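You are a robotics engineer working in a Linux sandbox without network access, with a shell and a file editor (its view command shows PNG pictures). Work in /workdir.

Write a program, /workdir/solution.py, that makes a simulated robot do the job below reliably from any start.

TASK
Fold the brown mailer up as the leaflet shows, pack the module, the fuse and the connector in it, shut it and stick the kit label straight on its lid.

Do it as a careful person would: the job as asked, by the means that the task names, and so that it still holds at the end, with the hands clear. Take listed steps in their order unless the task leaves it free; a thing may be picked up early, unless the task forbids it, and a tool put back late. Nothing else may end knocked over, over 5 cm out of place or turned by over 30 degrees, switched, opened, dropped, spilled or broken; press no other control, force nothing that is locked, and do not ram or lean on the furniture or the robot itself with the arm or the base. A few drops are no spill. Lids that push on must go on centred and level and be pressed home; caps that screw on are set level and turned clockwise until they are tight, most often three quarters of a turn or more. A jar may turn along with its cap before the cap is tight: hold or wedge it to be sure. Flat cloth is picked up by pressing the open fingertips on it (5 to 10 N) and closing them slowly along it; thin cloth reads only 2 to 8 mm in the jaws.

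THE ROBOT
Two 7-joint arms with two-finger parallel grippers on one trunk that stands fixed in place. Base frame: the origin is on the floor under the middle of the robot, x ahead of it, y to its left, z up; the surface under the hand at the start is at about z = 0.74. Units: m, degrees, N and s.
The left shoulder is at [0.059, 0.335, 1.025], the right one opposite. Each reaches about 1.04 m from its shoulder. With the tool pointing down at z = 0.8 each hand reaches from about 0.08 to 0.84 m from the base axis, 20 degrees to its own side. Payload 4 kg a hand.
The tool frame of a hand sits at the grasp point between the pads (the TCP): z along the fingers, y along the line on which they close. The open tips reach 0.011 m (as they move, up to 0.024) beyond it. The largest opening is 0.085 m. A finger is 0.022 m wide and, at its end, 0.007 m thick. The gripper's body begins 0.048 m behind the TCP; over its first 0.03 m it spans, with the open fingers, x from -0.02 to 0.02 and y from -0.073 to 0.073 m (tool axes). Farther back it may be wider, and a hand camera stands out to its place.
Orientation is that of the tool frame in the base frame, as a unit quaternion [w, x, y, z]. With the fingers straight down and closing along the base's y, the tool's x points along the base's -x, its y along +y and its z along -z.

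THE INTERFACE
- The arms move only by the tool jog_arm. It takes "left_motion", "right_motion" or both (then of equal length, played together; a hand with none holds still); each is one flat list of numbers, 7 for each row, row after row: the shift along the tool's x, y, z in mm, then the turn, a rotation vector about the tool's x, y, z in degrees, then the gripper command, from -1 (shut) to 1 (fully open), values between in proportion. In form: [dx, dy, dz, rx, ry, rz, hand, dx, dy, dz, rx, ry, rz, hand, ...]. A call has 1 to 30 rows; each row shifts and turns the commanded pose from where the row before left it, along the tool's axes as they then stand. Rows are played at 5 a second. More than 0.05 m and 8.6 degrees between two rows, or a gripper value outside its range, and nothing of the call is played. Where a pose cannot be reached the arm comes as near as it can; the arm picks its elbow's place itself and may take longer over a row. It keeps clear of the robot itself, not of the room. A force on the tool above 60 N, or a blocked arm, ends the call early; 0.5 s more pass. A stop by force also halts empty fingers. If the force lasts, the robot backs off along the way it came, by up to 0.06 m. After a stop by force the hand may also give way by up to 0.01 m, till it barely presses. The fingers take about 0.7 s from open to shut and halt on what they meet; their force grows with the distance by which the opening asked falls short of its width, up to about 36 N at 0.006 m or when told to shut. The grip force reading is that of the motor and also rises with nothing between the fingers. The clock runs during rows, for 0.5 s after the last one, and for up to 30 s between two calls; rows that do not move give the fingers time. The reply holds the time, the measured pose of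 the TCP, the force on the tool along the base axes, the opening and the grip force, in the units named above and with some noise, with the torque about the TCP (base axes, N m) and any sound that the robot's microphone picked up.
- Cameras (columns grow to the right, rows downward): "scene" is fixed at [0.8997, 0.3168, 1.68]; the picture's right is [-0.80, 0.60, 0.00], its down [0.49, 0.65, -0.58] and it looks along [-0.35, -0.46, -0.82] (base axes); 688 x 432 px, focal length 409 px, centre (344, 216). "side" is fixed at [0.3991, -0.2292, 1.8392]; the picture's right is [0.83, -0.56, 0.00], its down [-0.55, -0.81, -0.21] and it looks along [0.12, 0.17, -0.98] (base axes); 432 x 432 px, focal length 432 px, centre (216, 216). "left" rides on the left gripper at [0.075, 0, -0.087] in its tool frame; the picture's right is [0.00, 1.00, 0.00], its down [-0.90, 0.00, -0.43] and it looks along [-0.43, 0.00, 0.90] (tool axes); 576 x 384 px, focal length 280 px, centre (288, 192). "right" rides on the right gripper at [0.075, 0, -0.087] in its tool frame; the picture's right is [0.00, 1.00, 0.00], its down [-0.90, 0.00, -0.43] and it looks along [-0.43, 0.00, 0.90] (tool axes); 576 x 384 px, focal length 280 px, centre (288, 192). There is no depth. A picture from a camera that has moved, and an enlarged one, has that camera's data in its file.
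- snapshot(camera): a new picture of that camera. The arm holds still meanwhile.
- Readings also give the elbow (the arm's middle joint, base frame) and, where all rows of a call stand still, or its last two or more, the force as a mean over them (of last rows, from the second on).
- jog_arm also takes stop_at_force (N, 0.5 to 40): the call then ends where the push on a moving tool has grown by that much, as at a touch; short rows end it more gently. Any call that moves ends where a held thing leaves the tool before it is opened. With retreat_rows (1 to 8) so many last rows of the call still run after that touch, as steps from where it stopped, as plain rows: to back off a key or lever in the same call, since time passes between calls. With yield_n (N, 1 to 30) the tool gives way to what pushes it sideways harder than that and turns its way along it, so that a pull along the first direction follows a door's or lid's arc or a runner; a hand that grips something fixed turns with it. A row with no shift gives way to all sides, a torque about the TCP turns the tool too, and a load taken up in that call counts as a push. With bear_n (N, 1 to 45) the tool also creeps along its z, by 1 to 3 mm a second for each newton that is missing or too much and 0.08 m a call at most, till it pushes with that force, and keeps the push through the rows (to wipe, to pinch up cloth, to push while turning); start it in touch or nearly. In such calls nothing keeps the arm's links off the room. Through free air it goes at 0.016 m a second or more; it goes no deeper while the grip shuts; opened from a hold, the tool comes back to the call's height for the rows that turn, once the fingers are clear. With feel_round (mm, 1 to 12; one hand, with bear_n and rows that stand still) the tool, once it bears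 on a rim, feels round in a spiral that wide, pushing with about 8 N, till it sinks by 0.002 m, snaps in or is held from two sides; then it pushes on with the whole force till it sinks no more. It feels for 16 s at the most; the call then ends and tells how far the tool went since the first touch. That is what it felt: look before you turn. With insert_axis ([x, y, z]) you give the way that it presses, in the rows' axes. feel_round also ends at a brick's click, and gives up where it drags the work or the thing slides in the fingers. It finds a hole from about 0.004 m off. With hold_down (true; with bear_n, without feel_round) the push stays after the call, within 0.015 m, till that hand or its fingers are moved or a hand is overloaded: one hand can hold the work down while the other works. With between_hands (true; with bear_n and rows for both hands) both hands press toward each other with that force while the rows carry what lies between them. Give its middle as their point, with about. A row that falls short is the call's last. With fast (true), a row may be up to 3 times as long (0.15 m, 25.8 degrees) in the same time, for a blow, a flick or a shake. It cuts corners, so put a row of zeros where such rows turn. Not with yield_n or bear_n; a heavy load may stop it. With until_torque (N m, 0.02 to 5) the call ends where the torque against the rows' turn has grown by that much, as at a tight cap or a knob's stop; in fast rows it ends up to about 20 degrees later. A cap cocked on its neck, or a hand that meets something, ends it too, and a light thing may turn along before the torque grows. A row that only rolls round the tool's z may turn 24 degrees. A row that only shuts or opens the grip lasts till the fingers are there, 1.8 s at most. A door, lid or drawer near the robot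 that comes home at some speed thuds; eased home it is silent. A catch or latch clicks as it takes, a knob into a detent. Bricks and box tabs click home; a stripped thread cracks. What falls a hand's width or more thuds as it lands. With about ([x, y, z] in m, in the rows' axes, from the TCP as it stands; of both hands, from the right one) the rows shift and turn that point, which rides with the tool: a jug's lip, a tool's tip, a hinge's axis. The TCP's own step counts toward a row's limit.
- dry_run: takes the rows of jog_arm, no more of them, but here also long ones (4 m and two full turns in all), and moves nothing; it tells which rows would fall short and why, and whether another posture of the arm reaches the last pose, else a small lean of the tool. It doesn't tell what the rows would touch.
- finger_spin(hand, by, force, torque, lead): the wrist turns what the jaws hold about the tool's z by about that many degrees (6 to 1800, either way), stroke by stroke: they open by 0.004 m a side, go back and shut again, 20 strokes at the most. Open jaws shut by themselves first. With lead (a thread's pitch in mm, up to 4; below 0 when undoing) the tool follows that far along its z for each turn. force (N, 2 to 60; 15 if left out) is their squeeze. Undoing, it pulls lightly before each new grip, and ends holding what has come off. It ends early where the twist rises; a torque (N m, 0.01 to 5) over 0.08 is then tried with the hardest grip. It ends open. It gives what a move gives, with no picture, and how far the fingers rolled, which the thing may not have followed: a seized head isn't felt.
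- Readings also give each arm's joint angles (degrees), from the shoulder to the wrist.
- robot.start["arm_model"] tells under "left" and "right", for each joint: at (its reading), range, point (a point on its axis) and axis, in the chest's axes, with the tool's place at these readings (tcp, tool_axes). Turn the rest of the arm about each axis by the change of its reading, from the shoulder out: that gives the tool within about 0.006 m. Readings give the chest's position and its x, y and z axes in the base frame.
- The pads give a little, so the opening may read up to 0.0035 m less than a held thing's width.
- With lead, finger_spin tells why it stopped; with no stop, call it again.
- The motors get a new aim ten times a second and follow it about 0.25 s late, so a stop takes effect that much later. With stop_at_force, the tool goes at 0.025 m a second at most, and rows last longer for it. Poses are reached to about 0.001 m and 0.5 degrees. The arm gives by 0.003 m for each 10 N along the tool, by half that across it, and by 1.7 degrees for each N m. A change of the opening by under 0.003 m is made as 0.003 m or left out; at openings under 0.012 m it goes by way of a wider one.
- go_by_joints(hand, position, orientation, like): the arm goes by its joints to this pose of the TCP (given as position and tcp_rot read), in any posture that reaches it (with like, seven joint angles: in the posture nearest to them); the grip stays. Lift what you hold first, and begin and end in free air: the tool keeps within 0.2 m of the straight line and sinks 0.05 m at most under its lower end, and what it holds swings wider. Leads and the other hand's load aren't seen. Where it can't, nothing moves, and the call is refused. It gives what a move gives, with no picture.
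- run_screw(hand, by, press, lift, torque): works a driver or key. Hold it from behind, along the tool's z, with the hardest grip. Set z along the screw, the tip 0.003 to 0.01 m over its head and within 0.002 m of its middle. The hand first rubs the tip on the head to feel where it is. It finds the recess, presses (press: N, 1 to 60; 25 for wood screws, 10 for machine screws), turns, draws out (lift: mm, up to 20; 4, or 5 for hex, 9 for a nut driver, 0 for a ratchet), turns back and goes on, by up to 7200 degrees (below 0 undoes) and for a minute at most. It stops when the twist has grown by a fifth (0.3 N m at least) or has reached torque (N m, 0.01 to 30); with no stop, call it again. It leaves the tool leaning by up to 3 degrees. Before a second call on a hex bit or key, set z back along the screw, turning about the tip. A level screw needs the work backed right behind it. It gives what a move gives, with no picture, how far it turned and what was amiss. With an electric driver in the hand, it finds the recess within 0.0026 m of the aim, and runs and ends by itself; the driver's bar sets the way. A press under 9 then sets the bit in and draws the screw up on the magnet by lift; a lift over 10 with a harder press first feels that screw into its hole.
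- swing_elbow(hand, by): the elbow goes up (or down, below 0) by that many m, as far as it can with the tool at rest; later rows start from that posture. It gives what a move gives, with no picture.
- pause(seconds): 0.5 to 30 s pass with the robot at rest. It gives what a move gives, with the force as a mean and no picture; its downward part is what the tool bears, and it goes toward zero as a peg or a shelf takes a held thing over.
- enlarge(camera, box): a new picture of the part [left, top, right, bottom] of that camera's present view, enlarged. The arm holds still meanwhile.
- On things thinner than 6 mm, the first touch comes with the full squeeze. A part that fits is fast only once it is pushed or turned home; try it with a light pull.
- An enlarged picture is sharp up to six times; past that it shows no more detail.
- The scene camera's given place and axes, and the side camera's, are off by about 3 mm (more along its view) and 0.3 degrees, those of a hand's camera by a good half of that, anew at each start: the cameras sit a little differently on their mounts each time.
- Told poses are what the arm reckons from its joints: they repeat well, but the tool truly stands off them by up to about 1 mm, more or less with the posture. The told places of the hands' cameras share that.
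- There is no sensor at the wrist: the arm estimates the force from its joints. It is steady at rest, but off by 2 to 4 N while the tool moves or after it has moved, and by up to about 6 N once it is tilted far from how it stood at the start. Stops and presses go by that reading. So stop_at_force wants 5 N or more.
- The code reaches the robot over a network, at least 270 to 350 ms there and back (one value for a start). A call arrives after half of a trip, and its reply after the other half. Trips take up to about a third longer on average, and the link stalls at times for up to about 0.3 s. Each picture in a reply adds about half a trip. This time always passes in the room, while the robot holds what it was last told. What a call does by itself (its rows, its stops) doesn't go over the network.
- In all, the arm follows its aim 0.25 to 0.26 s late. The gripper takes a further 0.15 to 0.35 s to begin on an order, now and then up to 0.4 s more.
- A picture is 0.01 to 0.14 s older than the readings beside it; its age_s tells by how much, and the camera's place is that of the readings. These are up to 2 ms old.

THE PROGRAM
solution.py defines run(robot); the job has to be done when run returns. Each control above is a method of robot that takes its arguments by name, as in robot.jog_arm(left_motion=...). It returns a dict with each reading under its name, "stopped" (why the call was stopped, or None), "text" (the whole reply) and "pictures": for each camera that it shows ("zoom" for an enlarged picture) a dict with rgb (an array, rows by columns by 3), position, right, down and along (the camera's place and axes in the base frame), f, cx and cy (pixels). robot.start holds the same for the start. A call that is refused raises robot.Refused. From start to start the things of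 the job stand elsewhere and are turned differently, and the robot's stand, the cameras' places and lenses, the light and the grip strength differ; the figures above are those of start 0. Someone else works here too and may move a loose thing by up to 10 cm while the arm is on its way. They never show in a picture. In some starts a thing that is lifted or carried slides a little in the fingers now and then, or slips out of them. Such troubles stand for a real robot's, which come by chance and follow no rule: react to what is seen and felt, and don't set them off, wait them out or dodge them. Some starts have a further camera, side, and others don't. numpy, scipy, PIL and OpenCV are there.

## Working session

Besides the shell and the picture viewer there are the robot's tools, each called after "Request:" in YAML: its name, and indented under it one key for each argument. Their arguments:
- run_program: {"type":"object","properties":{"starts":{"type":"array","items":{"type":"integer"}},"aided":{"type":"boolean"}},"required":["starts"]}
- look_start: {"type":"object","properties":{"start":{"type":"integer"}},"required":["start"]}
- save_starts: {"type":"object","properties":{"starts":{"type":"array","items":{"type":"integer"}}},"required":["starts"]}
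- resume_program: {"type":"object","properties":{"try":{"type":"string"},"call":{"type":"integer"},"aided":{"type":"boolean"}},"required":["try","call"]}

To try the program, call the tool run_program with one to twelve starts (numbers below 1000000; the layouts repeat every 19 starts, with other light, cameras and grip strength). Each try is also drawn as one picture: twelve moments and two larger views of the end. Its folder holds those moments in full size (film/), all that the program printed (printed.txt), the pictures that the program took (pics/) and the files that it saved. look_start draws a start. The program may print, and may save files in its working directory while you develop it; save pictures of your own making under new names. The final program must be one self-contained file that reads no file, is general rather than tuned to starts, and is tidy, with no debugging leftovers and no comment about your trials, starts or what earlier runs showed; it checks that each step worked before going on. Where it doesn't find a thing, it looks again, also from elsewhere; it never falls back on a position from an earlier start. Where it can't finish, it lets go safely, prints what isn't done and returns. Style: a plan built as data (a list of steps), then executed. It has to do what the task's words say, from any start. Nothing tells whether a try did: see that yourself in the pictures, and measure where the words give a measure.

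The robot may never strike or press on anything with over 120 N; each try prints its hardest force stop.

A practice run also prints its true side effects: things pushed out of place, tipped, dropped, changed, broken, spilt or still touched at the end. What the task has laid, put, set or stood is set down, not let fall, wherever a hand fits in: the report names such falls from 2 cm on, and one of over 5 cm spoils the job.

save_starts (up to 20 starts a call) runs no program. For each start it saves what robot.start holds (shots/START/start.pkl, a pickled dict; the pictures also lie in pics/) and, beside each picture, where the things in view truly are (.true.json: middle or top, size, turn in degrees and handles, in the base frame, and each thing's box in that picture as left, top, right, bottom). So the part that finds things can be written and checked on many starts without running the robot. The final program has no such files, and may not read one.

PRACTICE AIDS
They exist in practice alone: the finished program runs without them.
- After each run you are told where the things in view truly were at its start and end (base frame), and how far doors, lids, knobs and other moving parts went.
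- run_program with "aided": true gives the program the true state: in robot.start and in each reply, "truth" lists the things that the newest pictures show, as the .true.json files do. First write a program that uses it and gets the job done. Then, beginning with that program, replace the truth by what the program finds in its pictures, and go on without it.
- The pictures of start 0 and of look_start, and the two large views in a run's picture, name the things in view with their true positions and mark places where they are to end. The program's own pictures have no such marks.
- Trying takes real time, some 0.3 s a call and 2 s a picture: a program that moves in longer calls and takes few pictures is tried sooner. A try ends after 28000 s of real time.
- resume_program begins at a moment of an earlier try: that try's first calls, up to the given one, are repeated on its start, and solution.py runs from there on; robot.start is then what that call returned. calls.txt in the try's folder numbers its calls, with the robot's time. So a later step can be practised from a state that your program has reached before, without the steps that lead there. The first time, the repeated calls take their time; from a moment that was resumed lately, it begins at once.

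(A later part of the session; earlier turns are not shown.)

Request:
run_program:
  starts: [0,1,2,3,5,6,7,8,9]
  aided: true

```text
start 0: the program crashed; ended at 29 s after 11 calls; force stops 0; side effects: none; picture: runs/068_start0/film.png
truly, at the start (base frame, m): brown mailer middle [0.513, -0.129, 0.741], turned -67.0 degrees; module middle [0.537, 0.188, 0.749], turned -176.0 degrees; brown mailer inside top [0.517, -0.128, 0.743], turned -67.0 degrees; fuse middle [0.585, 0.272, 0.75], turned 85.0 degrees; connector middle [0.705, 0.143, 0.751], turned -105.0 degrees; kit label middle [0.488, -0.445, 0.815], turned -123.0 degrees; brown mailer right front ear middle [0.479, -0.265, 0.741], turned to -0.0 degrees (shut 90.0, open 0.0); brown mailer right outer wall middle [0.559, -0.24, 0.741], turned to -0.0 degrees (shut 90.0, open 0.0); brown mailer right wall top middle [0.572, -0.27, 0.741], turned to 0.0 degrees (shut 90.0, open 0.0); brown mailer front wall middle [0.435, -0.162, 0.741], turned to 0.0 degrees (shut 90.0, open 0.0); brown mailer right inner wall middle [0.584, -0.299, 0.741], turned to 0.0 degrees (shut 90.0, open 0.0); brown mailer right back ear middle [0.634, -0.201, 0.741], turned to 0.0 degrees (shut 90.0, open 0.0); brown mailer left inner wall middle [0.442, 0.041, 0.741], turned to 0.0 degrees (shut 90.0, open 0.0); label feeder middle [0.528, -0.47, 0.777], turned -123.0 degrees; brown mailer back wall middle [0.592, -0.096, 0.741], turned to -0.0 degrees (shut 90.0, open 0.0); brown mailer left wall top middle [0.455, 0.011, 0.741], turned to 0.0 degrees (shut 90.0, open 0.0)
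truly, at the end (base frame, m): brown mailer middle [0.513, -0.129, 0.741], turned -67.0 degrees; module middle [0.537, 0.188, 0.749], turned -176.0 degrees; brown mailer inside top [0.517, -0.128, 0.743], turned -67.0 degrees; fuse middle [0.585, 0.272, 0.75], turned 85.0 degrees; connector middle [0.705, 0.143, 0.751], turned -105.0 degrees; kit label middle [0.488, -0.445, 0.815], turned -123.0 degrees; label feeder middle [0.528, -0.47, 0.777], turned -123.0 degrees; brown mailer back wall middle [0.592, -0.096, 0.741], turned to -0.0 degrees (shut 90.0, open 0.0); brown mailer right front ear middle [0.479, -0.265, 0.741], turned to -0.0 degrees (shut 90.0, open 0.0); brown mailer left back ear middle [0.548, 0.007, 0.741], turned to 0.0 degrees (shut 90.0, open 0.0); brown mailer lid middle [0.67, -0.064, 0.741], turned to -0.0 degrees (shut 90.0, open 0.0); brown mailer left outer wall middle [0.467, -0.018, 0.741], turned to -0.0 degrees (shut 90.0, open 0.0); brown mailer right back ear middle [0.634, -0.201, 0.741], turned to 0.0 degrees (shut 90.0, open 0.0); brown mailer front wall middle [0.435, -0.162, 0.741], turned to 0.0 degrees (shut 90.0, open 0.0); brown mailer right outer wall middle [0.559, -0.24, 0.741], turned to -0.0 degrees (shut 90.0, open 0.0); brown mailer left lid wing middle [0.632, 0.029, 0.741], turned to 0.0 degrees (shut 90.0, open 0.0)
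truly, parts that move: brown mailer right front ear turns from 90 (shut) to 0 (open) degrees: -0 at the start, -0 to -0 on the way, -0 at the end; brown mailer right outer wall turns from 90 (shut) to 0 (open) degrees: -0 at the start, -0 to -0 on the way, -0 at the end; brown mailer right wall top turns from 90 (shut) to 0 (open) degrees: 0 at the start, 0 to 0 on the way, 0 at the end; brown mailer front wall turns from 90 (shut) to 0 (open) degrees: 0 at the start, 0 to 0 on the way, 0 at the end; brown mailer right inner wall turns from 90 (shut) to 0 (open) degrees: 0 at the start, 0 to 0 on the way, 0 at the end; brown mailer right back ear turns from 90 (shut) to 0 (open) degrees: 0 at the start, 0 to 0 on the way, 0 at the end; brown mailer left inner wall turns from 90 (shut) to 0 (open) degrees: 0 at the start, 0 to 0 on the way, 0 at the end; brown mailer back wall turns from 90 (shut) to 0 (open) degrees: -0 at the start, -0 to -0 on the way, -0 at the end
A ([-0.1, 0.7, -1.4], [6.0, -5.0, -5.0, 96.0, -0.0, 89.0, -151.0]) ([-0.5, 0.0, -0.1], [-10.0, -5.0, -20.0, 96.0, -2.0, 89.0, -150.0])
B ([0.6, -0.5, -2.5], [-2.0, 26.0, -15.0, 64.0, 6.0, 90.0, -11.0]) ([-0.3, -0.1, -1.3], [-13.0, 29.0, -38.0, 64.0, 18.0, 92.0, -20.0])
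C ([-0.6, -0.2, -2.3], [39.0, 54.0, 4.0, 19.0, -3.0, 108.0, -128.0]) ([-0.4, 0.0, -0.1], [-42.0, 5.0, -35.0, 105.0, 4.0, 70.0, 5.0])
Traceback (most recent call last):
  File "solution.py", line 283, in run
    at=np.array([min(c[0],560),c[1]+s*40*OUTWARD[h],1060]); a.travel({h:Pose(at,lean(X,0,Y*s*OUTWARD[h]),OPEN),OTHER[h]:a.resting(OTHER[h])}); snap(h,'C'); jt('C')
                                                            ~~~~~~~~^^^^^^^^^^^^^^^^^^^^^^^^^^^^^^^^^^^^^^^^^^^^^^^^^^^^^^^^^^^^^^^^^^^^^^^^^
  File "solution.py", line 246, in travel
    self.move({hand: self.route(hand, goal) for hand, goal in goals.items()}, 45, **options)
    ~~~~~~~~~^^^^^^^^^^^^^^^^^^^^^^^^^^^^^^^^^^^^^^^^^^^^^^^^^^^^^^^^^^^^^^^^^^^^^^^^^^^^^^^
  File "solution.py", line 204, in move
    raise Trouble(f"the {hand} hand can't reach its pose")
<run_path>.Trouble: the left hand can't reach its pose

start 1: the program ran to its end; ended at 64 s after 28 calls; force stops 0; side effects: none; picture: runs/068_start1/film.png
truly, at the start (base frame, m): brown mailer middle [0.355, -0.033, 0.741], turned -64.0 degrees; module middle [0.281, 0.294, 0.749], turned -149.0 degrees; brown mailer inside top [0.359, -0.031, 0.743], turned -64.0 degrees; fuse middle [0.474, 0.431, 0.75], turned 64.0 degrees; connector middle [0.386, 0.253, 0.751], turned -72.0 degrees; kit label middle [0.311, -0.339, 0.815], turned -78.0 degrees; brown mailer right back ear middle [0.481, -0.096, 0.741], turned to 0.0 degrees (shut 90.0, open 0.0); brown mailer right outer wall middle [0.409, -0.14, 0.741], turned to -0.0 degrees (shut 90.0, open 0.0); brown mailer back wall middle [0.432, 0.005, 0.741], turned to -0.0 degrees (shut 90.0, open 0.0); brown mailer right wall top middle [0.423, -0.169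, 0.741], turned to 0.0 degrees (shut 90.0, open 0.0); brown mailer right lid wing middle [0.553, -0.047, 0.741], turned to 0.0 degrees (shut 90.0, open 0.0); brown mailer right inner wall middle [0.438, -0.198, 0.741], turned to 0.0 degrees (shut 90.0, open 0.0); brown mailer lid middle [0.507, 0.043, 0.741], turned to -0.0 degrees (shut 90.0, open 0.0); brown mailer right front ear middle [0.33, -0.171, 0.741], turned to -0.0 degrees (shut 90.0, open 0.0); brown mailer front wall middle [0.279, -0.071, 0.741], turned to 0.0 degrees (shut 90.0, open 0.0); brown mailer left back ear middle [0.381, 0.105, 0.741], turned to 0.0 degrees (shut 90.0, open 0.0)
truly, at the end (base frame, m): brown mailer middle [0.355, -0.033, 0.741], turned -64.0 degrees; module middle [0.281, 0.294, 0.749], turned -149.0 degrees; brown mailer inside top [0.359, -0.031, 0.743], turned -64.0 degrees; fuse middle [0.474, 0.431, 0.75], turned 64.0 degrees; connector middle [0.386, 0.253, 0.751], turned -72.0 degrees; kit label middle [0.311, -0.339, 0.815], turned -78.0 degrees; label feeder middle [0.358, -0.329, 0.777], turned -78.0 degrees; brown mailer right front ear middle [0.33, -0.171, 0.741], turned to -0.0 degrees (shut 90.0, open 0.0); brown mailer right inner wall middle [0.438, -0.198, 0.741], turned to 0.0 degrees (shut 90.0, open 0.0); brown mailer right wall top middle [0.423, -0.169, 0.741], turned to 0.0 degrees (shut 90.0, open 0.0); brown mailer right outer wall middle [0.409, -0.14, 0.741], turned to -0.0 degrees (shut 90.0, open 0.0); brown mailer front wall middle [0.279, -0.071, 0.741], turned to 0.0 degrees (shut 90.0, open 0.0); green plug middle [0.306, -0.638, 0.746], turned -90.0 degrees; brown mailer right back ear middle [0.481, -0.096, 0.741], turned to 0.0 degrees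 (shut 90.0, open 0.0); green plug middle [0.306, -0.682, 0.746], turned -90.0 degrees; brown mailer left lid wing middle [0.463, 0.133, 0.741], turned to 0.0 degrees (shut 90.0, open 0.0)
truly, parts that move: brown mailer right back ear turns from 90 (shut) to 0 (open) degrees: 0 at the start, 0 to 0 on the way, 0 at the end; brown mailer right outer wall turns from 90 (shut) to 0 (open) degrees: -0 at the start, -0 to -0 on the way, -0 at the end; brown mailer back wall turns from 90 (shut) to 0 (open) degrees: -0 at the start, -0 to -0 on the way, -0 at the end; brown mailer right wall top turns from 90 (shut) to 0 (open) degrees: 0 at the start, 0 to 0 on the way, 0 at the end; brown mailer right lid wing turns from 90 (shut) to 0 (open) degrees: 0 at the start, 0 to 0 on the way, 0 at the end; brown mailer right inner wall turns from 90 (shut) to 0 (open) degrees: 0 at the start, 0 to 0 on the way, 0 at the end; brown mailer lid turns from 90 (shut) to 0 (open) degrees: -0 at the start, -0 to -0 on the way, -0 at the end; brown mailer right front ear turns from 90 (shut) to 0 (open) degrees: -0 at the start, -0 to -0 on the way, -0 at the end
A ([0.0, -0.1, 0.6], [45.0, -7.0, 28.0, 97.0, 3.0, 89.0, -157.0]) ([0.0, -0.1, -0.7], [20.0, -6.0, 7.0, 96.0, 0.0, 89.0, -153.0])
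B ([0.2, 0.1, -0.1], [20.0, 26.0, 23.0, 64.0, -10.0, 92.0, 1.0]) ([-0.1, -0.4, -1.9], [9.0, 25.0, 4.0, 65.0, -1.0, 90.0, -6.0])
C ([-0.2, 0.2, 0.9], [65.0, 22.0, 36.0, 80.0, -13.0, 82.0, -120.0]) ([-0.4, -0.6, -1.3], [-2.0, 4.0, 8.0, 106.0, -0.0, 70.0, 10.0])
C ([-0.6, 0.1, 1.0], [46.0, 28.0, -4.0, 66.0, 2.0, 86.0, 41.0]) ([-0.4, -0.5, -1.2], [-2.0, 4.0, 8.0, 106.0, -0.0, 70.0, 10.0])
C ([1.1, -1.4, 0.3], [13.0, 3.0, 24.0, 106.0, -2.0, 70.0, 11.0]) ([0.6, -1.1, -1.9], [57.0, 18.0, 25.0, 83.0, -8.0, 80.0, -122.0])
C ([0.9, -0.1, 0.5], [13.0, 3.0, 24.0, 106.0, -2.0, 70.0, 12.0]) ([1.1, -1.2, -1.5], [40.0, 26.0, -11.0, 70.0, 5.0, 84.0, 40.0])

start 2: the program crashed; ended at 21 s after 9 calls; force stops 0; side effects: none; picture: runs/068_start2/film.png
truly, at the start (base frame, m): brown mailer middle [0.5, -0.209, 0.741], turned -83.0 degrees; module middle [0.655, 0.1, 0.749], turned -85.0 degrees; brown mailer inside top [0.504, -0.209, 0.743], turned -83.0 degrees; fuse middle [0.736, 0.083, 0.75], turned -93.0 degrees; connector middle [0.541, 0.092, 0.751], turned 179.0 degrees; kit label middle [0.569, -0.433, 0.815], turned -128.0 degrees; label feeder middle [0.606, -0.463, 0.777], turned -128.0 degrees; brown mailer right inner wall middle [0.522, -0.392, 0.741], turned to 0.0 degrees (shut 90.0, open 0.0); brown mailer right wall top middle [0.518, -0.36, 0.741], turned to 0.0 degrees (shut 90.0, open 0.0); brown mailer right outer wall middle [0.514, -0.328, 0.741], turned to -0.0 degrees (shut 90.0, open 0.0); brown mailer right back ear middle [0.597, -0.311, 0.741], turned to 0.0 degrees (shut 90.0, open 0.0); brown mailer right front ear middle [0.43, -0.33, 0.741], turned to -0.0 degrees (shut 90.0, open 0.0); brown mailer right lid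 wing middle [0.681, -0.289, 0.741], turned to 0.0 degrees (shut 90.0, open 0.0); brown mailer back wall middle [0.586, -0.199, 0.741], turned to -0.0 degrees (shut 90.0, open 0.0); brown mailer left inner wall middle [0.479, -0.026, 0.741], turned to 0.0 degrees (shut 90.0, open 0.0); brown mailer front wall middle [0.416, -0.219, 0.741], turned to 0.0 degrees (shut 90.0, open 0.0)
truly, at the end (base frame, m): brown mailer middle [0.5, -0.209, 0.741], turned -83.0 degrees; module middle [0.655, 0.1, 0.749], turned -85.0 degrees; brown mailer inside top [0.504, -0.209, 0.743], turned -83.0 degrees; fuse middle [0.736, 0.083, 0.75], turned -93.0 degrees; connector middle [0.541, 0.092, 0.751], turned 179.0 degrees; kit label middle [0.569, -0.433, 0.815], turned -128.0 degrees; brown mailer right front ear middle [0.43, -0.33, 0.741], turned to -0.0 degrees (shut 90.0, open 0.0); brown mailer right wall top middle [0.518, -0.36, 0.741], turned to 0.0 degrees (shut 90.0, open 0.0); brown mailer right inner wall middle [0.522, -0.392, 0.741], turned to 0.0 degrees (shut 90.0, open 0.0); brown mailer right outer wall middle [0.514, -0.328, 0.741], turned to -0.0 degrees (shut 90.0, open 0.0); brown mailer left back ear middle [0.571, -0.088, 0.741], turned to 0.0 degrees (shut 90.0, open 0.0); brown mailer left outer wall middle [0.486, -0.09, 0.741], turned to -0.0 degrees (shut 90.0, open 0.0); brown mailer front wall middle [0.416, -0.219, 0.741], turned to 0.0 degrees (shut 90.0, open 0.0); brown mailer left wall top middle [0.483, -0.058, 0.741], turned to 0.0 degrees (shut 90.0, open 0.0); brown mailer left inner wall middle [0.479, -0.026, 0.741], turned to 0.0 degrees (shut 90.0, open 0.0); brown mailer back wall middle [0.586, -0.199, 0.741], turned to -0.0 degrees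 (shut 90.0, open 0.0)
truly, parts that move: brown mailer right inner wall turns from 90 (shut) to 0 (open) degrees: 0 at the start, 0 to 0 on the way, 0 at the end; brown mailer right wall top turns from 90 (shut) to 0 (open) degrees: 0 at the start, 0 to 0 on the way, 0 at the end; brown mailer right outer wall turns from 90 (shut) to 0 (open) degrees: -0 at the start, -0 to -0 on the way, -0 at the end; brown mailer right back ear turns from 90 (shut) to 0 (open) degrees: 0 at the start, 0 to 0 on the way, 0 at the end; brown mailer right front ear turns from 90 (shut) to 0 (open) degrees: -0 at the start, -0 to -0 on the way, -0 at the end; brown mailer right lid wing turns from 90 (shut) to 0 (open) degrees: 0 at the start, 0 to 0 on the way, 0 at the end; brown mailer back wall turns from 90 (shut) to 0 (open) degrees: -0 at the start, -0 to -0 on the way, -0 at the end; brown mailer left inner wall turns from 90 (shut) to 0 (open) degrees: 0 at the start, 0 to 0 on the way, 0 at the end
A ([0.0, -0.1, 1.4], [15.0, -5.0, 3.0, 96.0, 0.0, 89.0, -152.0]) ([-0.3, -0.8, 0.1], [62.0, -9.0, 42.0, 97.0, 6.0, 90.0, -160.0])
B ([0.1, -0.4, 0.8], [6.0, 26.0, -2.0, 64.0, 1.0, 91.0, -8.0]) ([0.2, -0.6, 0.3], [27.0, 27.0, 36.0, 65.0, -16.0, 92.0, 6.0])
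Traceback (most recent call last):
  File "solution.py", line 283, in run
    at=np.array([min(c[0],560),c[1]+s*40*OUTWARD[h],1060]); a.travel({h:Pose(at,lean(X,0,Y*s*OUTWARD[h]),OPEN),OTHER[h]:a.resting(OTHER[h])}); snap(h,'C'); jt('C')
                                                            ~~~~~~~~^^^^^^^^^^^^^^^^^^^^^^^^^^^^^^^^^^^^^^^^^^^^^^^^^^^^^^^^^^^^^^^^^^^^^^^^^
  File "solution.py", line 246, in travel
    self.move({hand: self.route(hand, goal) for hand, goal in goals.items()}, 45, **options)
    ~~~~~~~~~^^^^^^^^^^^^^^^^^^^^^^^^^^^^^^^^^^^^^^^^^^^^^^^^^^^^^^^^^^^^^^^^^^^^^^^^^^^^^^^
  File "solution.py", line 204, in move
    raise Trouble(f"the {hand} hand can't reach its pose")
<run_path>.Trouble: the left hand can't reach its pose

start 3: the program crashed; ended at 28 s after 11 calls; force stops 0; side effects: none; picture: runs/068_start3/film.png
truly, at the start (base frame, m): brown mailer middle [0.531, -0.097, 0.741], turned -99.0 degrees; module middle [0.51, 0.223, 0.749], turned 53.0 degrees; brown mailer inside top [0.535, -0.097, 0.743], turned -99.0 degrees; fuse middle [0.58, 0.363, 0.75], turned 25.0 degrees; connector middle [0.666, 0.168, 0.751], turned 119.0 degrees; kit label middle [0.495, -0.454, 0.815], turned -119.0 degrees; brown mailer right outer wall middle [0.512, -0.215, 0.741], turned to -0.0 degrees (shut 90.0, open 0.0); brown mailer right wall top middle [0.507, -0.247, 0.741], turned to 0.0 degrees (shut 90.0, open 0.0); brown mailer right inner wall middle [0.502, -0.279, 0.741], turned to 0.0 degrees (shut 90.0, open 0.0); brown mailer right front ear middle [0.43, -0.194, 0.741], turned to -0.0 degrees (shut 90.0, open 0.0); brown mailer right back ear middle [0.597, -0.221, 0.741], turned to 0.0 degrees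 (shut 90.0, open 0.0); brown mailer front wall middle [0.447, -0.083, 0.741], turned to 0.0 degrees (shut 90.0, open 0.0); brown mailer left inner wall middle [0.561, 0.085, 0.741], turned to 0.0 degrees (shut 90.0, open 0.0); brown mailer back wall middle [0.616, -0.11, 0.741], turned to -0.0 degrees (shut 90.0, open 0.0); brown mailer left wall top middle [0.556, 0.054, 0.741], turned to 0.0 degrees (shut 90.0, open 0.0); brown mailer right lid wing middle [0.684, -0.224, 0.741], turned to 0.0 degrees (shut 90.0, open 0.0)
truly, at the end (base frame, m): brown mailer middle [0.531, -0.097, 0.741], turned -99.0 degrees; module middle [0.51, 0.223, 0.749], turned 53.0 degrees; brown mailer inside top [0.535, -0.097, 0.743], turned -99.0 degrees; fuse middle [0.58, 0.363, 0.75], turned 25.0 degrees; connector middle [0.666, 0.168, 0.751], turned 119.0 degrees; kit label middle [0.495, -0.454, 0.815], turned -119.0 degrees; label feeder middle [0.537, -0.477, 0.777], turned -119.0 degrees; brown mailer back wall middle [0.616, -0.11, 0.741], turned to -0.0 degrees (shut 90.0, open 0.0); brown mailer right inner wall middle [0.502, -0.279, 0.741], turned to 0.0 degrees (shut 90.0, open 0.0); brown mailer front wall middle [0.447, -0.083, 0.741], turned to 0.0 degrees (shut 90.0, open 0.0); brown mailer left outer wall middle [0.551, 0.022, 0.741], turned to -0.0 degrees (shut 90.0, open 0.0); brown mailer left back ear middle [0.633, 0.001, 0.741], turned to 0.0 degrees (shut 90.0, open 0.0); brown mailer right wall top middle [0.507, -0.247, 0.741], turned to 0.0 degrees (shut 90.0, open 0.0); brown mailer right outer wall middle [0.512, -0.215, 0.741], turned to -0.0 degrees (shut 90.0, open 0.0); brown mailer right back ear middle [0.597, -0.221, 0.741], turned to 0.0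 degrees (shut 90.0, open 0.0); brown mailer right front ear middle [0.43, -0.194, 0.741], turned to -0.0 degrees (shut 90.0, open 0.0)
truly, parts that move: brown mailer right outer wall turns from 90 (shut) to 0 (open) degrees: -0 at the start, -0 to -0 on the way, -0 at the end; brown mailer right wall top turns from 90 (shut) to 0 (open) degrees: 0 at the start, 0 to 0 on the way, 0 at the end; brown mailer right inner wall turns from 90 (shut) to 0 (open) degrees: 0 at the start, 0 to 0 on the way, 0 at the end; brown mailer right front ear turns from 90 (shut) to 0 (open) degrees: -0 at the start, -0 to -0 on the way, -0 at the end; brown mailer right back ear turns from 90 (shut) to 0 (open) degrees: 0 at the start, 0 to 0 on the way, 0 at the end; brown mailer front wall turns from 90 (shut) to 0 (open) degrees: 0 at the start, 0 to 0 on the way, 0 at the end; brown mailer left inner wall turns from 90 (shut) to 0 (open) degrees: 0 at the start, 0 to 0 on the way, 0 at the end; brown mailer back wall turns from 90 (shut) to 0 (open) degrees: -0 at the start, -0 to -0 on the way, -0 at the end
A ([-0.1, -0.1, 0.6], [-12.0, -5.0, -22.0, 95.0, -2.0, 89.0, -149.0]) ([-0.4, -0.3, -0.6], [-5.0, -5.0, -15.0, 96.0, -1.0, 89.0, -150.0])
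B ([0.4, -1.0, 0.4], [-14.0, 30.0, -39.0, 63.0, 18.0, 93.0, -20.0]) ([0.2, 0.6, -1.2], [-9.0, 28.0, -29.0, 63.0, 13.0, 92.0, -16.0])
C ([0.8, 0.1, 1.0], [36.0, 54.0, -17.0, 19.0, 14.0, 107.0, -131.0]) ([0.2, 0.4, -1.7], [-32.0, 5.0, -25.0, 105.0, 2.0, 70.0, 6.0])
Traceback (most recent call last):
  File "solution.py", line 283, in run
    at=np.array([min(c[0],560),c[1]+s*40*OUTWARD[h],1060]); a.travel({h:Pose(at,lean(X,0,Y*s*OUTWARD[h]),OPEN),OTHER[h]:a.resting(OTHER[h])}); snap(h,'C'); jt('C')
                                                            ~~~~~~~~^^^^^^^^^^^^^^^^^^^^^^^^^^^^^^^^^^^^^^^^^^^^^^^^^^^^^^^^^^^^^^^^^^^^^^^^^
  File "solution.py", line 246, in travel
    self.move({hand: self.route(hand, goal) for hand, goal in goals.items()}, 45, **options)
    ~~~~~~~~~^^^^^^^^^^^^^^^^^^^^^^^^^^^^^^^^^^^^^^^^^^^^^^^^^^^^^^^^^^^^^^^^^^^^^^^^^^^^^^^
  File "solution.py", line 204, in move
    raise Trouble(f"the {hand} hand can't reach its pose")
<run_path>.Trouble: the left hand can't reach its pose

start 5: the program ran to its end; ended at 63 s after 28 calls; force stops 0; side effects: none; picture: runs/068_start5/film.png
truly, at the start (base frame, m): brown mailer middle [0.288, 0.003, 0.741], turned -88.0 degrees; module middle [0.372, 0.314, 0.749], turned 131.0 degrees; brown mailer inside top [0.292, 0.003, 0.743], turned -88.0 degrees; fuse middle [0.484, 0.216, 0.75], turned -40.0 degrees; connector middle [0.501, 0.307, 0.751], turned 129.0 degrees; kit label middle [0.458, -0.321, 0.815], turned -124.0 degrees; brown mailer right lid wing middle [0.462, -0.092, 0.741], turned to 0.0 degrees (shut 90.0, open 0.0); brown mailer tuck flap middle [0.538, 0.011, 0.741], turned to -0.0 degrees (shut 90.0, open 0.0); brown mailer right back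 ear middle [0.376, -0.106, 0.741], turned to 0.0 degrees (shut 90.0, open 0.0); brown mailer lid middle [0.458, 0.009, 0.741], turned to -0.0 degrees (shut 90.0, open 0.0); label feeder middle [0.498, -0.348, 0.777], turned -124.0 degrees; brown mailer back wall middle [0.374, 0.006, 0.741], turned to -0.0 degrees (shut 90.0, open 0.0); leaflet middle [0.772, 0.037, 0.873], turned -91.0 degrees; brown mailer right wall top middle [0.294, -0.149, 0.741], turned to 0.0 degrees (shut 90.0, open 0.0); brown mailer right outer wall middle [0.292, -0.117, 0.741], turned to -0.0 degrees (shut 90.0, open 0.0); brown mailer right inner wall middle [0.295, -0.181, 0.741], turned to 0.0 degrees (shut 90.0, open 0.0)
truly, at the end (base frame, m): brown mailer middle [0.288, 0.003, 0.741], turned -88.0 degrees; module middle [0.372, 0.314, 0.749], turned 131.0 degrees; brown mailer inside top [0.292, 0.003, 0.743], turned -88.0 degrees; fuse middle [0.484, 0.216, 0.75], turned -40.0 degrees; connector middle [0.501, 0.307, 0.751], turned 129.0 degrees; kit label middle [0.458, -0.321, 0.815], turned -124.0 degrees; label feeder middle [0.498, -0.348, 0.777], turned -124.0 degrees; brown mailer right inner wall middle [0.295, -0.181, 0.741], turned to 0.0 degrees (shut 90.0, open 0.0); brown mailer right lid wing middle [0.462, -0.092, 0.741], turned to 0.0 degrees (shut 90.0, open 0.0); brown mailer right back ear middle [0.376, -0.106, 0.741], turned to 0.0 degrees (shut 90.0, open 0.0); brown mailer right wall top middle [0.294, -0.149, 0.741], turned to 0.0 degrees (shut 90.0, open 0.0); brown mailer right outer wall middle [0.292, -0.117, 0.741], turned to -0.0 degrees (shut 90.0, open 0.0); brown mailer left inner wall middle [0.282, 0.187, 0.741], turned to 0.0 degrees (shut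 90.0, open 0.0); brown mailer left wall top middle [0.283, 0.155, 0.741], turned to 0.0 degrees (shut 90.0, open 0.0); brown mailer right front ear middle [0.208, -0.112, 0.741], turned to -0.0 degrees (shut 90.0, open 0.0); brown mailer lid middle [0.458, 0.009, 0.741], turned to -0.0 degrees (shut 90.0, open 0.0)
truly, parts that move: brown mailer right lid wing turns from 90 (shut) to 0 (open) degrees: 0 at the start, 0 to 0 on the way, 0 at the end; brown mailer tuck flap turns from 90 (shut) to 0 (open) degrees: -0 at the start, -0 to -0 on the way, -0 at the end; brown mailer right back ear turns from 90 (shut) to 0 (open) degrees: 0 at the start, 0 to 0 on the way, 0 at the end; brown mailer lid turns from 90 (shut) to 0 (open) degrees: -0 at the start, -0 to -0 on the way, -0 at the end; brown mailer back wall turns from 90 (shut) to 0 (open) degrees: -0 at the start, -0 to -0 on the way, -0 at the end; brown mailer right wall top turns from 90 (shut) to 0 (open) degrees: 0 at the start, 0 to 0 on the way, 0 at the end; brown mailer right outer wall turns from 90 (shut) to 0 (open) degrees: -0 at the start, -0 to -0 on the way, -0 at the end; brown mailer right inner wall turns from 90 (shut) to 0 (open) degrees: 0 at the start, 0 to 0 on the way, 0 at the end
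A ([0.0, 0.8, 0.5], [78.0, -12.0, 53.0, 97.0, 10.0, 90.0, -166.0]) ([-0.2, -1.1, -1.4], [13.0, -5.0, 0.0, 96.0, 0.0, 89.0, -152.0])
B ([0.4, -0.4, -0.6], [32.0, 29.0, 46.0, 65.0, -21.0, 94.0, 9.0]) ([0.6, 0.5, -2.4], [2.0, 26.0, -9.0, 64.0, 4.0, 91.0, -9.0])
C ([-0.4, -0.3, 0.1], [96.0, 21.0, 71.0, 91.0, -20.0, 82.0, -114.0]) ([0.6, -0.2, -2.8], [-13.0, 4.0, -4.0, 106.0, 0.0, 70.0, 9.0])
C ([0.2, -0.3, 0.5], [70.0, 22.0, 27.0, 79.0, -10.0, 82.0, 46.0]) ([0.5, -0.2, -2.7], [-13.0, 4.0, -4.0, 106.0, 0.0, 70.0, 9.0])
C ([1.0, 0.4, -0.2], [41.0, 4.0, 55.0, 107.0, -4.0, 71.0, 15.0]) ([-1.1, -0.6, -2.9], [55.0, 13.0, 11.0, 89.0, -2.0, 78.0, -134.0])
C ([0.6, 0.1, 0.0], [41.0, 4.0, 54.0, 107.0, -4.0, 71.0, 15.0]) ([-0.8, -1.2, -2.8], [40.0, 23.0, -21.0, 77.0, 8.0, 82.0, 30.0])

start 6: the program ran to its end; ended at 60 s after 28 calls; force stops 0; side effects: none; picture: runs/068_start6/film.png
truly, at the start (base frame, m): brown mailer middle [0.419, 0.086, 0.741], turned -116.0 degrees; module middle [0.575, 0.405, 0.749], turned -168.0 degrees; brown mailer inside top [0.422, 0.084, 0.743], turned -116.0 degrees; fuse middle [0.515, 0.331, 0.75], turned -153.0 degrees; connector middle [0.632, 0.279, 0.751], turned -178.0 degrees; kit label middle [0.522, -0.324, 0.815], turned -66.0 degrees; brown mailer right outer wall middle [0.366, -0.022, 0.741], turned to -0.0 degrees (shut 90.0, open 0.0); brown mailer right wall top middle [0.352, -0.051, 0.741], turned to 0.0 degrees (shut 90.0, open 0.0); brown mailer right inner wall middle [0.338, -0.079, 0.741], turned to 0.0 degrees (shut 90.0, open 0.0); brown mailer right back ear middle [0.445, -0.052, 0.741], turned to 0.0 degrees (shut 90.0, open 0.0); brown mailer left inner wall middle [0.5, 0.251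, 0.741], turned to 0.0 degrees (shut 90.0, open 0.0); brown mailer right front ear middle [0.294, 0.022, 0.741], turned to -0.0 degrees (shut 90.0, open 0.0); brown mailer left wall top middle [0.486, 0.223, 0.741], turned to 0.0 degrees (shut 90.0, open 0.0); brown mailer left front ear middle [0.393, 0.224, 0.741], turned to -0.0 degrees (shut 90.0, open 0.0); brown mailer left outer wall middle [0.472, 0.194, 0.741], turned to -0.0 degrees (shut 90.0, open 0.0); brown mailer back wall middle [0.496, 0.048, 0.741], turned to -0.0 degrees (shut 90.0, open 0.0)
truly, at the end (base frame, m): brown mailer middle [0.419, 0.086, 0.741], turned -116.0 degrees; module middle [0.575, 0.405, 0.749], turned -168.0 degrees; brown mailer inside top [0.422, 0.084, 0.743], turned -116.0 degrees; fuse middle [0.515, 0.331, 0.75], turned -153.0 degrees; connector middle [0.632, 0.279, 0.751], turned -178.0 degrees; kit label middle [0.522, -0.324, 0.815], turned -66.0 degrees; label feeder middle [0.566, -0.304, 0.777], turned -66.0 degrees; brown mailer right lid wing middle [0.528, -0.079, 0.741], turned to 0.0 degrees (shut 90.0, open 0.0); brown mailer left front ear middle [0.393, 0.224, 0.741], turned to -0.0 degrees (shut 90.0, open 0.0); brown mailer left inner wall middle [0.5, 0.251, 0.741], turned to 0.0 degrees (shut 90.0, open 0.0); green lead middle [0.499, -0.61, 0.743]; brown mailer left wall top middle [0.486, 0.223, 0.741], turned to 0.0 degrees (shut 90.0, open 0.0); brown mailer right back ear middle [0.445, -0.052, 0.741], turned to 0.0 degrees (shut 90.0, open 0.0); brown mailer left outer wall middle [0.472, 0.194, 0.741], turned to -0.0 degrees (shut 90.0, open 0.0); green plug middle [0.356, -0.588, 0.746], turned -90.0 degrees; pen pot middle [0.857, -0.345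, 0.789], turned -90.0 degrees
truly, parts that move: brown mailer right outer wall turns from 90 (shut) to 0 (open) degrees: -0 at the start, -0 to -0 on the way, -0 at the end; brown mailer right wall top turns from 90 (shut) to 0 (open) degrees: 0 at the start, 0 to 0 on the way, 0 at the end; brown mailer right inner wall turns from 90 (shut) to 0 (open) degrees: 0 at the start, 0 to 0 on the way, 0 at the end; brown mailer right back ear turns from 90 (shut) to 0 (open) degrees: 0 at the start, 0 to 0 on the way, 0 at the end; brown mailer left inner wall turns from 90 (shut) to 0 (open) degrees: 0 at the start, 0 to 0 on the way, 0 at the end; brown mailer right front ear turns from 90 (shut) to 0 (open) degrees: -0 at the start, -0 to -0 on the way, -0 at the end; brown mailer left wall top turns from 90 (shut) to 0 (open) degrees: 0 at the start, 0 to 0 on the way, 0 at the end; brown mailer left front ear turns from 90 (shut) to 0 (open) degrees: -0 at the start, -0 to -0 on the way, -0 at the end
A ([-0.8, -0.9, 1.9], [-10.0, -5.0, -20.0, 95.0, -2.0, 90.0, -150.0]) ([0.1, -0.1, -1.1], [40.0, -6.0, 24.0, 97.0, 3.0, 89.0, -156.0])
B ([-0.1, -1.4, 1.2], [-12.0, 29.0, -36.0, 63.0, 17.0, 93.0, -19.0]) ([-0.4, -0.5, -1.8], [18.0, 26.0, 20.0, 65.0, -8.0, 91.0, -0.0])
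C ([-1.2, -0.7, 1.1], [17.0, 23.0, -20.0, 77.0, 8.0, 82.0, -126.0]) ([-0.1, 0.0, -2.0], [12.0, 4.0, 22.0, 106.0, -1.0, 70.0, 11.0])
C ([-1.0, -0.7, 0.8], [8.0, 38.0, -60.0, 66.0, 33.0, 92.0, 30.0]) ([-0.1, 0.0, -1.9], [12.0, 4.0, 22.0, 106.0, -1.0, 70.0, 11.0])
C ([0.9, 0.2, 1.4], [-48.0, 6.0, -42.0, 104.0, 4.0, 71.0, 4.0]) ([0.3, 0.4, -2.7], [59.0, 34.0, 35.0, 61.0, -19.0, 90.0, -119.0])
C ([1.1, -0.2, 1.1], [-47.0, 6.0, -42.0, 104.0, 5.0, 71.0, 4.0]) ([-0.1, -0.1, -2.2], [46.0, 42.0, -3.0, 43.0, 2.0, 95.0, 42.0])

start 7: the program ran to its end; ended at 62 s after 28 calls; force stops 0; side effects: none; picture: runs/068_start7/film.png
truly, at the start (base frame, m): brown mailer middle [0.47, 0.029, 0.741], turned 61.0 degrees; module middle [0.402, 0.503, 0.749], turned 127.0 degrees; brown mailer inside top [0.466, 0.031, 0.743], turned 61.0 degrees; fuse middle [0.306, 0.344, 0.75], turned 171.0 degrees; connector middle [0.614, 0.29, 0.751], turned -180.0 degrees; kit label middle [0.525, -0.259, 0.815], turned -78.0 degrees; brown mailer left back ear middle [0.341, -0.028, 0.741], turned to 0.0 degrees (shut 90.0, open 0.0); brown mailer left outer wall middle [0.411, -0.076, 0.741], turned to -0.0 degrees (shut 90.0, open 0.0); brown mailer left wall top middle [0.395, -0.104, 0.741], turned to 0.0 degrees (shut 90.0, open 0.0); brown mailer left inner wall middle [0.379, -0.131, 0.741], turned to 0.0 degrees (shut 90.0, open 0.0); brown mailer back wall middle [0.395, 0.071, 0.741], turned to -0.0 degrees (shut 90.0, open 0.0); brown mailer left lid wing middle [0.272, 0.025, 0.741], turned to 0.0 degrees (shut 90.0, open 0.0); brown mailer left front ear middle [0.488, -0.11, 0.741], turned to -0.0 degrees (shut 90.0, open 0.0); brown mailer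 lid middle [0.322, 0.112, 0.741], turned to -0.0 degrees (shut 90.0, open 0.0); brown mailer front wall middle [0.544, -0.013, 0.741], turned to 0.0 degrees (shut 90.0, open 0.0); brown mailer right back ear middle [0.451, 0.168, 0.741], turned to 0.0 degrees (shut 90.0, open 0.0)
truly, at the end (base frame, m): brown mailer middle [0.47, 0.029, 0.741], turned 61.0 degrees; module middle [0.402, 0.503, 0.749], turned 127.0 degrees; brown mailer inside top [0.466, 0.031, 0.743], turned 61.0 degrees; fuse middle [0.306, 0.344, 0.75], turned 171.0 degrees; connector middle [0.614, 0.29, 0.751], turned -180.0 degrees; kit label middle [0.525, -0.259, 0.815], turned -78.0 degrees; label feeder middle [0.572, -0.25, 0.777], turned -78.0 degrees; brown mailer left front ear middle [0.488, -0.11, 0.741], turned to -0.0 degrees (shut 90.0, open 0.0); brown mailer left inner wall middle [0.379, -0.131, 0.741], turned to 0.0 degrees (shut 90.0, open 0.0); brown mailer left wall top middle [0.395, -0.104, 0.741], turned to 0.0 degrees (shut 90.0, open 0.0); brown mailer left outer wall middle [0.411, -0.076, 0.741], turned to -0.0 degrees (shut 90.0, open 0.0); brown mailer front wall middle [0.544, -0.013, 0.741], turned to 0.0 degrees (shut 90.0, open 0.0); pen pot middle [0.807, -0.345, 0.789], turned -90.0 degrees; brown mailer right lid wing middle [0.37, 0.2, 0.741], turned to 0.0 degrees (shut 90.0, open 0.0); brown mailer left back ear middle [0.341, -0.028, 0.741], turned to 0.0 degrees (shut 90.0, open 0.0); leaflet middle [0.762, 0.001, 0.873], turned -88.0 degrees
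truly, parts that move: brown mailer left back ear turns from 90 (shut) to 0 (open) degrees: 0 at the start, 0 to 0 on the way, 0 at the end; brown mailer left outer wall turns from 90 (shut) to 0 (open) degrees: -0 at the start, -0 to -0 on the way, -0 at the end; brown mailer left wall top turns from 90 (shut) to 0 (open) degrees: 0 at the start, 0 to 0 on the way, 0 at the end; brown mailer left inner wall turns from 90 (shut) to 0 (open) degrees: 0 at the start, 0 to 0 on the way, 0 at the end; brown mailer back wall turns from 90 (shut) to 0 (open) degrees: -0 at the start, -0 to -0 on the way, -0 at the end; brown mailer left lid wing turns from 90 (shut) to 0 (open) degrees: 0 at the start, 0 to 0 on the way, 0 at the end; brown mailer left front ear turns from 90 (shut) to 0 (open) degrees: -0 at the start, -0 to -0 on the way, -0 at the end; brown mailer lid turns from 90 (shut) to 0 (open) degrees: -0 at the start, -0 to -0 on the way, -0 at the end
A ([-0.6, 0.2, -0.2], [24.0, -5.0, 10.0, 96.0, 1.0, 89.0, -154.0]) ([0.7, -1.1, -0.2], [32.0, -6.0, 17.0, 97.0, 2.0, 89.0, -154.0])
B ([0.0, -0.1, -1.2], [8.0, 25.0, 1.0, 64.0, -1.0, 91.0, -6.0]) ([0.9, 0.1, -0.3], [13.0, 25.0, 11.0, 64.0, -5.0, 91.0, -2.0])
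C ([0.0, 0.2, -0.4], [41.0, 17.0, 12.0, 83.0, -4.0, 80.0, -120.0]) ([1.4, 0.0, -0.7], [4.0, 4.0, 14.0, 106.0, -1.0, 70.0, 11.0])
C ([-0.5, -0.3, 0.0], [27.0, 26.0, -22.0, 72.0, 10.0, 84.0, 42.0]) ([1.4, 0.0, -0.6], [4.0, 4.0, 14.0, 106.0, -1.0, 70.0, 11.0])
C ([0.1, 0.3, -0.2], [-5.0, 4.0, 5.0, 106.0, -0.0, 70.0, 10.0]) ([-0.6, 0.3, -0.5], [62.0, 28.0, 32.0, 70.0, -14.0, 86.0, -122.0])
C ([0.3, -0.7, -0.3], [-5.0, 4.0, 5.0, 106.0, -0.0, 70.0, 9.0]) ([-1.5, -0.1, -0.8], [46.0, 36.0, -8.0, 54.0, 5.0, 90.0, 38.0])

start 8: the program ran to its end; ended at 60 s after 28 calls; force stops 0; side effects: none; picture: runs/068_start8/film.png
truly, at the start (base frame, m): brown mailer middle [0.388, 0.01, 0.741], turned -60.0 degrees; module middle [0.631, 0.289, 0.749], turned -137.0 degrees; brown mailer inside top [0.391, 0.012, 0.743], turned -60.0 degrees; fuse middle [0.388, 0.283, 0.75], turned -173.0 degrees; connector middle [0.536, 0.254, 0.751], turned 180.0 degrees; kit label middle [0.518, -0.344, 0.815], turned -63.0 degrees; label feeder middle [0.561, -0.321, 0.777], turned -63.0 degrees; brown mailer right inner wall middle [0.479, -0.15, 0.741], turned to 0.0 degrees (shut 90.0, open 0.0); brown mailer right wall top middle [0.463, -0.122, 0.741], turned to 0.0 degrees (shut 90.0, open 0.0); brown mailer right outer wall middle [0.447, -0.094, 0.741], turned to -0.0 degrees (shut 90.0, open 0.0); brown mailer right back ear middle [0.517, -0.046, 0.741], turned to 0.0 degrees (shut 90.0, open 0.0); brown mailer right front ear middle [0.37, -0.129, 0.741], turned to -0.0 degrees (shut 90.0, open 0.0); brown mailer left lid wing middle [0.486, 0.182, 0.741], turned to 0.0 degrees (shut 90.0, open 0.0); brown mailer right lid wing middle [0.586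, 0.007, 0.741], turned to 0.0 degrees (shut 90.0, open 0.0); brown mailer left back ear middle [0.405, 0.15, 0.741], turned to 0.0 degrees (shut 90.0, open 0.0); leaflet middle [0.794, -0.029, 0.873], turned -97.0 degrees
truly, at the end (base frame, m): brown mailer middle [0.388, 0.01, 0.741], turned -60.0 degrees; module middle [0.631, 0.289, 0.749], turned -137.0 degrees; brown mailer inside top [0.391, 0.012, 0.743], turned -60.0 degrees; fuse middle [0.388, 0.283, 0.75], turned -173.0 degrees; connector middle [0.536, 0.254, 0.751], turned 180.0 degrees; kit label middle [0.518, -0.344, 0.815], turned -63.0 degrees; label feeder middle [0.561, -0.321, 0.777], turned -63.0 degrees; brown mailer right inner wall middle [0.479, -0.15, 0.741], turned to 0.0 degrees (shut 90.0, open 0.0); brown mailer right wall top middle [0.463, -0.122, 0.741], turned to 0.0 degrees (shut 90.0, open 0.0); brown mailer right outer wall middle [0.447, -0.094, 0.741], turned to -0.0 degrees (shut 90.0, open 0.0); brown mailer right front ear middle [0.37, -0.129, 0.741], turned to -0.0 degrees (shut 90.0, open 0.0); brown mailer right back ear middle [0.517, -0.046, 0.741], turned to 0.0 degrees (shut 90.0, open 0.0); brown mailer left lid wing middle [0.486, 0.182, 0.741], turned to 0.0 degrees (shut 90.0, open 0.0); green lead middle [0.499, -0.66, 0.743]; brown mailer left inner wall middle [0.297, 0.17, 0.741], turned to 0.0 degrees (shut 90.0, open 0.0); pen pot middle [0.857, -0.395, 0.789], turned -90.0 degrees
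truly, parts that move: brown mailer right inner wall turns from 90 (shut) to 0 (open) degrees: 0 at the start, 0 to 0 on the way, 0 at the end; brown mailer right wall top turns from 90 (shut) to 0 (open) degrees: 0 at the start, 0 to 0 on the way, 0 at the end; brown mailer right outer wall turns from 90 (shut) to 0 (open) degrees: -0 at the start, -0 to -0 on the way, -0 at the end; brown mailer right back ear turns from 90 (shut) to 0 (open) degrees: 0 at the start, 0 to 0 on the way, 0 at the end; brown mailer right front ear turns from 90 (shut) to 0 (open) degrees: -0 at the start, -0 to -0 on the way, -0 at the end; brown mailer left lid wing turns from 90 (shut) to 0 (open) degrees: 0 at the start, 0 to 0 on the way, 0 at the end; brown mailer right lid wing turns from 90 (shut) to 0 (open) degrees: 0 at the start, 0 to 0 on the way, 0 at the end; brown mailer left back ear turns from 90 (shut) to 0 (open) degrees: 0 at the start, 0 to 0 on the way, 0 at the end
A ([0.3, 0.2, -0.5], [-20.0, -5.0, -29.0, 95.0, -2.0, 89.0, -148.0]) ([-0.4, -0.5, -1.0], [2.0, -5.0, -8.0, 96.0, -1.0, 89.0, -151.0])
B ([-0.3, -1.0, -1.3], [-18.0, 32.0, -49.0, 63.0, 24.0, 94.0, -24.0]) ([0.3, 0.0, -1.7], [-4.0, 27.0, -19.0, 64.0, 8.0, 91.0, -13.0])
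C ([-0.2, 0.2, -0.9], [13.0, 23.0, -32.0, 79.0, 12.0, 82.0, -135.0]) ([0.4, -0.1, -1.5], [-22.0, 4.0, -14.0, 106.0, 1.0, 70.0, 8.0])
C ([0.2, -0.3, -1.2], [9.0, 43.0, -73.0, 68.0, 41.0, 95.0, 18.0]) ([0.4, -0.2, -1.5], [-22.0, 4.0, -14.0, 106.0, 1.0, 70.0, 8.0])
C ([1.1, 0.0, -1.0], [-72.0, 16.0, -76.0, 104.0, 16.0, 72.0, -9.0]) ([-0.9, 0.1, -1.1], [49.0, 26.0, 13.0, 71.0, -6.0, 84.0, -127.0])
C ([0.9, 0.0, -1.0], [-71.0, 16.0, -76.0, 104.0, 16.0, 72.0, -9.0]) ([-0.9, -0.8, -1.7], [36.0, 36.0, -26.0, 56.0, 15.0, 90.0, 34.0])

start 9: the program ran to its end; ended at 60 s after 28 calls; force stops 0; side effects: none; picture: runs/068_start9/film.png
truly, at the start (base frame, m): brown mailer middle [0.461, -0.043, 0.741], turned 141.0 degrees; module middle [0.5, 0.316, 0.749], turned -69.0 degrees; brown mailer inside top [0.459, -0.046, 0.743], turned 141.0 degrees; fuse middle [0.397, 0.313, 0.75], turned -158.0 degrees; connector middle [0.555, 0.176, 0.751], turned -126.0 degrees; kit label middle [0.324, -0.421, 0.815], turned -55.0 degrees; brown mailer back wall middle [0.407, -0.109, 0.741], turned to -0.0 degrees (shut 90.0, open 0.0); brown mailer left back ear middle [0.494, -0.179, 0.741], turned to 0.0 degrees (shut 90.0, open 0.0); brown mailer lid middle [0.354, -0.173, 0.741], turned to -0.0 degrees (shut 90.0, open 0.0); brown mailer left outer wall middle [0.554, -0.119, 0.741], turned to -0.0 degrees (shut 90.0, open 0.0); brown mailer left lid wing middle [0.431, -0.238, 0.741], turned to 0.0 degrees (shut 90.0, open 0.0); brown mailer left wall top middle [0.579, -0.139, 0.741], turned to 0.0 degrees (shut 90.0, open 0.0); brown mailer right front ear middle [0.428, 0.094, 0.741], turned to -0.0 degrees (shut 90.0, open 0.0); brown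 mailer right back ear middle [0.321, -0.036, 0.741], turned to 0.0 degrees (shut 90.0, open 0.0); brown mailer front wall middle [0.515, 0.023, 0.741], turned to 0.0 degrees (shut 90.0, open 0.0); brown mailer left inner wall middle [0.603, -0.16, 0.741], turned to 0.0 degrees (shut 90.0, open 0.0)
truly, at the end (base frame, m): brown mailer middle [0.461, -0.043, 0.741], turned 141.0 degrees; module middle [0.5, 0.316, 0.749], turned -69.0 degrees; brown mailer inside top [0.459, -0.046, 0.743], turned 141.0 degrees; fuse middle [0.397, 0.313, 0.75], turned -158.0 degrees; connector middle [0.555, 0.176, 0.751], turned -126.0 degrees; kit label middle [0.324, -0.421, 0.815], turned -55.0 degrees; label feeder middle [0.364, -0.393, 0.777], turned -55.0 degrees; brown mailer tuck flap middle [0.303, -0.235, 0.741], turned to -0.0 degrees (shut 90.0, open 0.0); brown mailer left lid wing middle [0.431, -0.238, 0.741], turned to 0.0 degrees (shut 90.0, open 0.0); brown mailer lid middle [0.354, -0.173, 0.741], turned to -0.0 degrees (shut 90.0, open 0.0); green plug middle [0.356, -0.688, 0.746], turned -90.0 degrees; brown mailer left back ear middle [0.494, -0.179, 0.741], turned to 0.0 degrees (shut 90.0, open 0.0); green plug middle [0.356, -0.732, 0.746], turned -90.0 degrees; brown mailer right lid wing middle [0.275, -0.11, 0.741], turned to 0.0 degrees (shut 90.0, open 0.0); brown mailer back wall middle [0.407, -0.109, 0.741], turned to -0.0 degrees (shut 90.0, open 0.0); green lead middle [0.499, -0.71, 0.743]
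truly, parts that move: brown mailer back wall turns from 90 (shut) to 0 (open) degrees: -0 at the start, -0 to -0 on the way, -0 at the end; brown mailer left back ear turns from 90 (shut) to 0 (open) degrees: 0 at the start, 0 to 0 on the way, 0 at the end; brown mailer lid turns from 90 (shut) to 0 (open) degrees: -0 at the start, -0 to -0 on the way, -0 at the end; brown mailer left outer wall turns from 90 (shut) to 0 (open) degrees: -0 at the start, -0 to -0 on the way, -0 at the end; brown mailer left lid wing turns from 90 (shut) to 0 (open) degrees: 0 at the start, 0 to 0 on the way, 0 at the end; brown mailer left wall top turns from 90 (shut) to 0 (open) degrees: 0 at the start, 0 to 0 on the way, 0 at the end; brown mailer right front ear turns from 90 (shut) to 0 (open) degrees: -0 at the start, -0 to -0 on the way, -0 at the end; brown mailer right back ear turns from 90 (shut) to 0 (open) degrees: 0 at the start, 0 to 0 on the way, 0 at the end
A ([-0.2, 0.7, -1.9], [-2.0, -5.0, -13.0, 96.0, -1.0, 89.0, -150.0]) ([-0.2, -0.2, -0.9], [6.0, -5.0, -6.0, 96.0, -0.0, 89.0, -152.0])
B ([0.0, -0.3, -1.6], [-8.0, 28.0, -26.0, 64.0, 12.0, 91.0, -15.0]) ([1.2, 0.2, -0.8], [-2.0, 26.0, -15.0, 64.0, 6.0, 91.0, -12.0])
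C ([-0.9, -0.5, -2.3], [40.0, 31.0, -11.0, 64.0, 6.0, 86.0, -139.0]) ([0.8, 0.0, -1.5], [-19.0, 4.0, -11.0, 106.0, 1.0, 70.0, 8.0])
C ([-1.5, -0.6, -1.3], [35.0, 46.0, -47.0, 45.0, 32.0, 98.0, 24.0]) ([0.9, -0.1, -1.5], [-19.0, 4.0, -11.0, 106.0, 1.0, 70.0, 8.0])
C ([0.5, 0.5, -1.6], [-32.0, 5.0, -24.0, 105.0, 2.0, 70.0, 8.0]) ([0.4, 1.2, -1.5], [23.0, 16.0, -9.0, 85.0, 3.0, 79.0, -122.0])
C ([1.0, 0.1, -1.5], [-32.0, 5.0, -24.0, 105.0, 2.0, 70.0, 7.0]) ([-0.2, 0.5, -1.1], [11.0, 28.0, -45.0, 76.0, 20.0, 84.0, 36.0])
```

```bash
cd /workdir && nproc && mkdir -p data && for s in 4 18; do cp runs/067_start$s/survey.pkl data/s$s.pkl; done; for s in 1 5 6 7 8 9; do cp runs/068_start$s/survey.pkl data/s$s.pkl; done
cat > tmp/v1.py <<'E'
import pickle,cv2,numpy as np
rows=[]
for s in (1,5,7,9):
    pics,T=pickle.load(open(f'data/s{s}.pkl','rb'))
    sel=[p for c,t,p in pics if (c,t) in(('scene','A'),('left','A'),('right','B'))]+[[p for c,t,p in pics if t=='C'][0]]
    rows.append(np.hstack([cv2.resize(p['rgb'],(480,320)) for p in sel]))
cv2.imwrite('tmp/a.png',np.vstack(rows)[:,:,::-1])
E
python3 tmp/v1.py
```

```text
2
```

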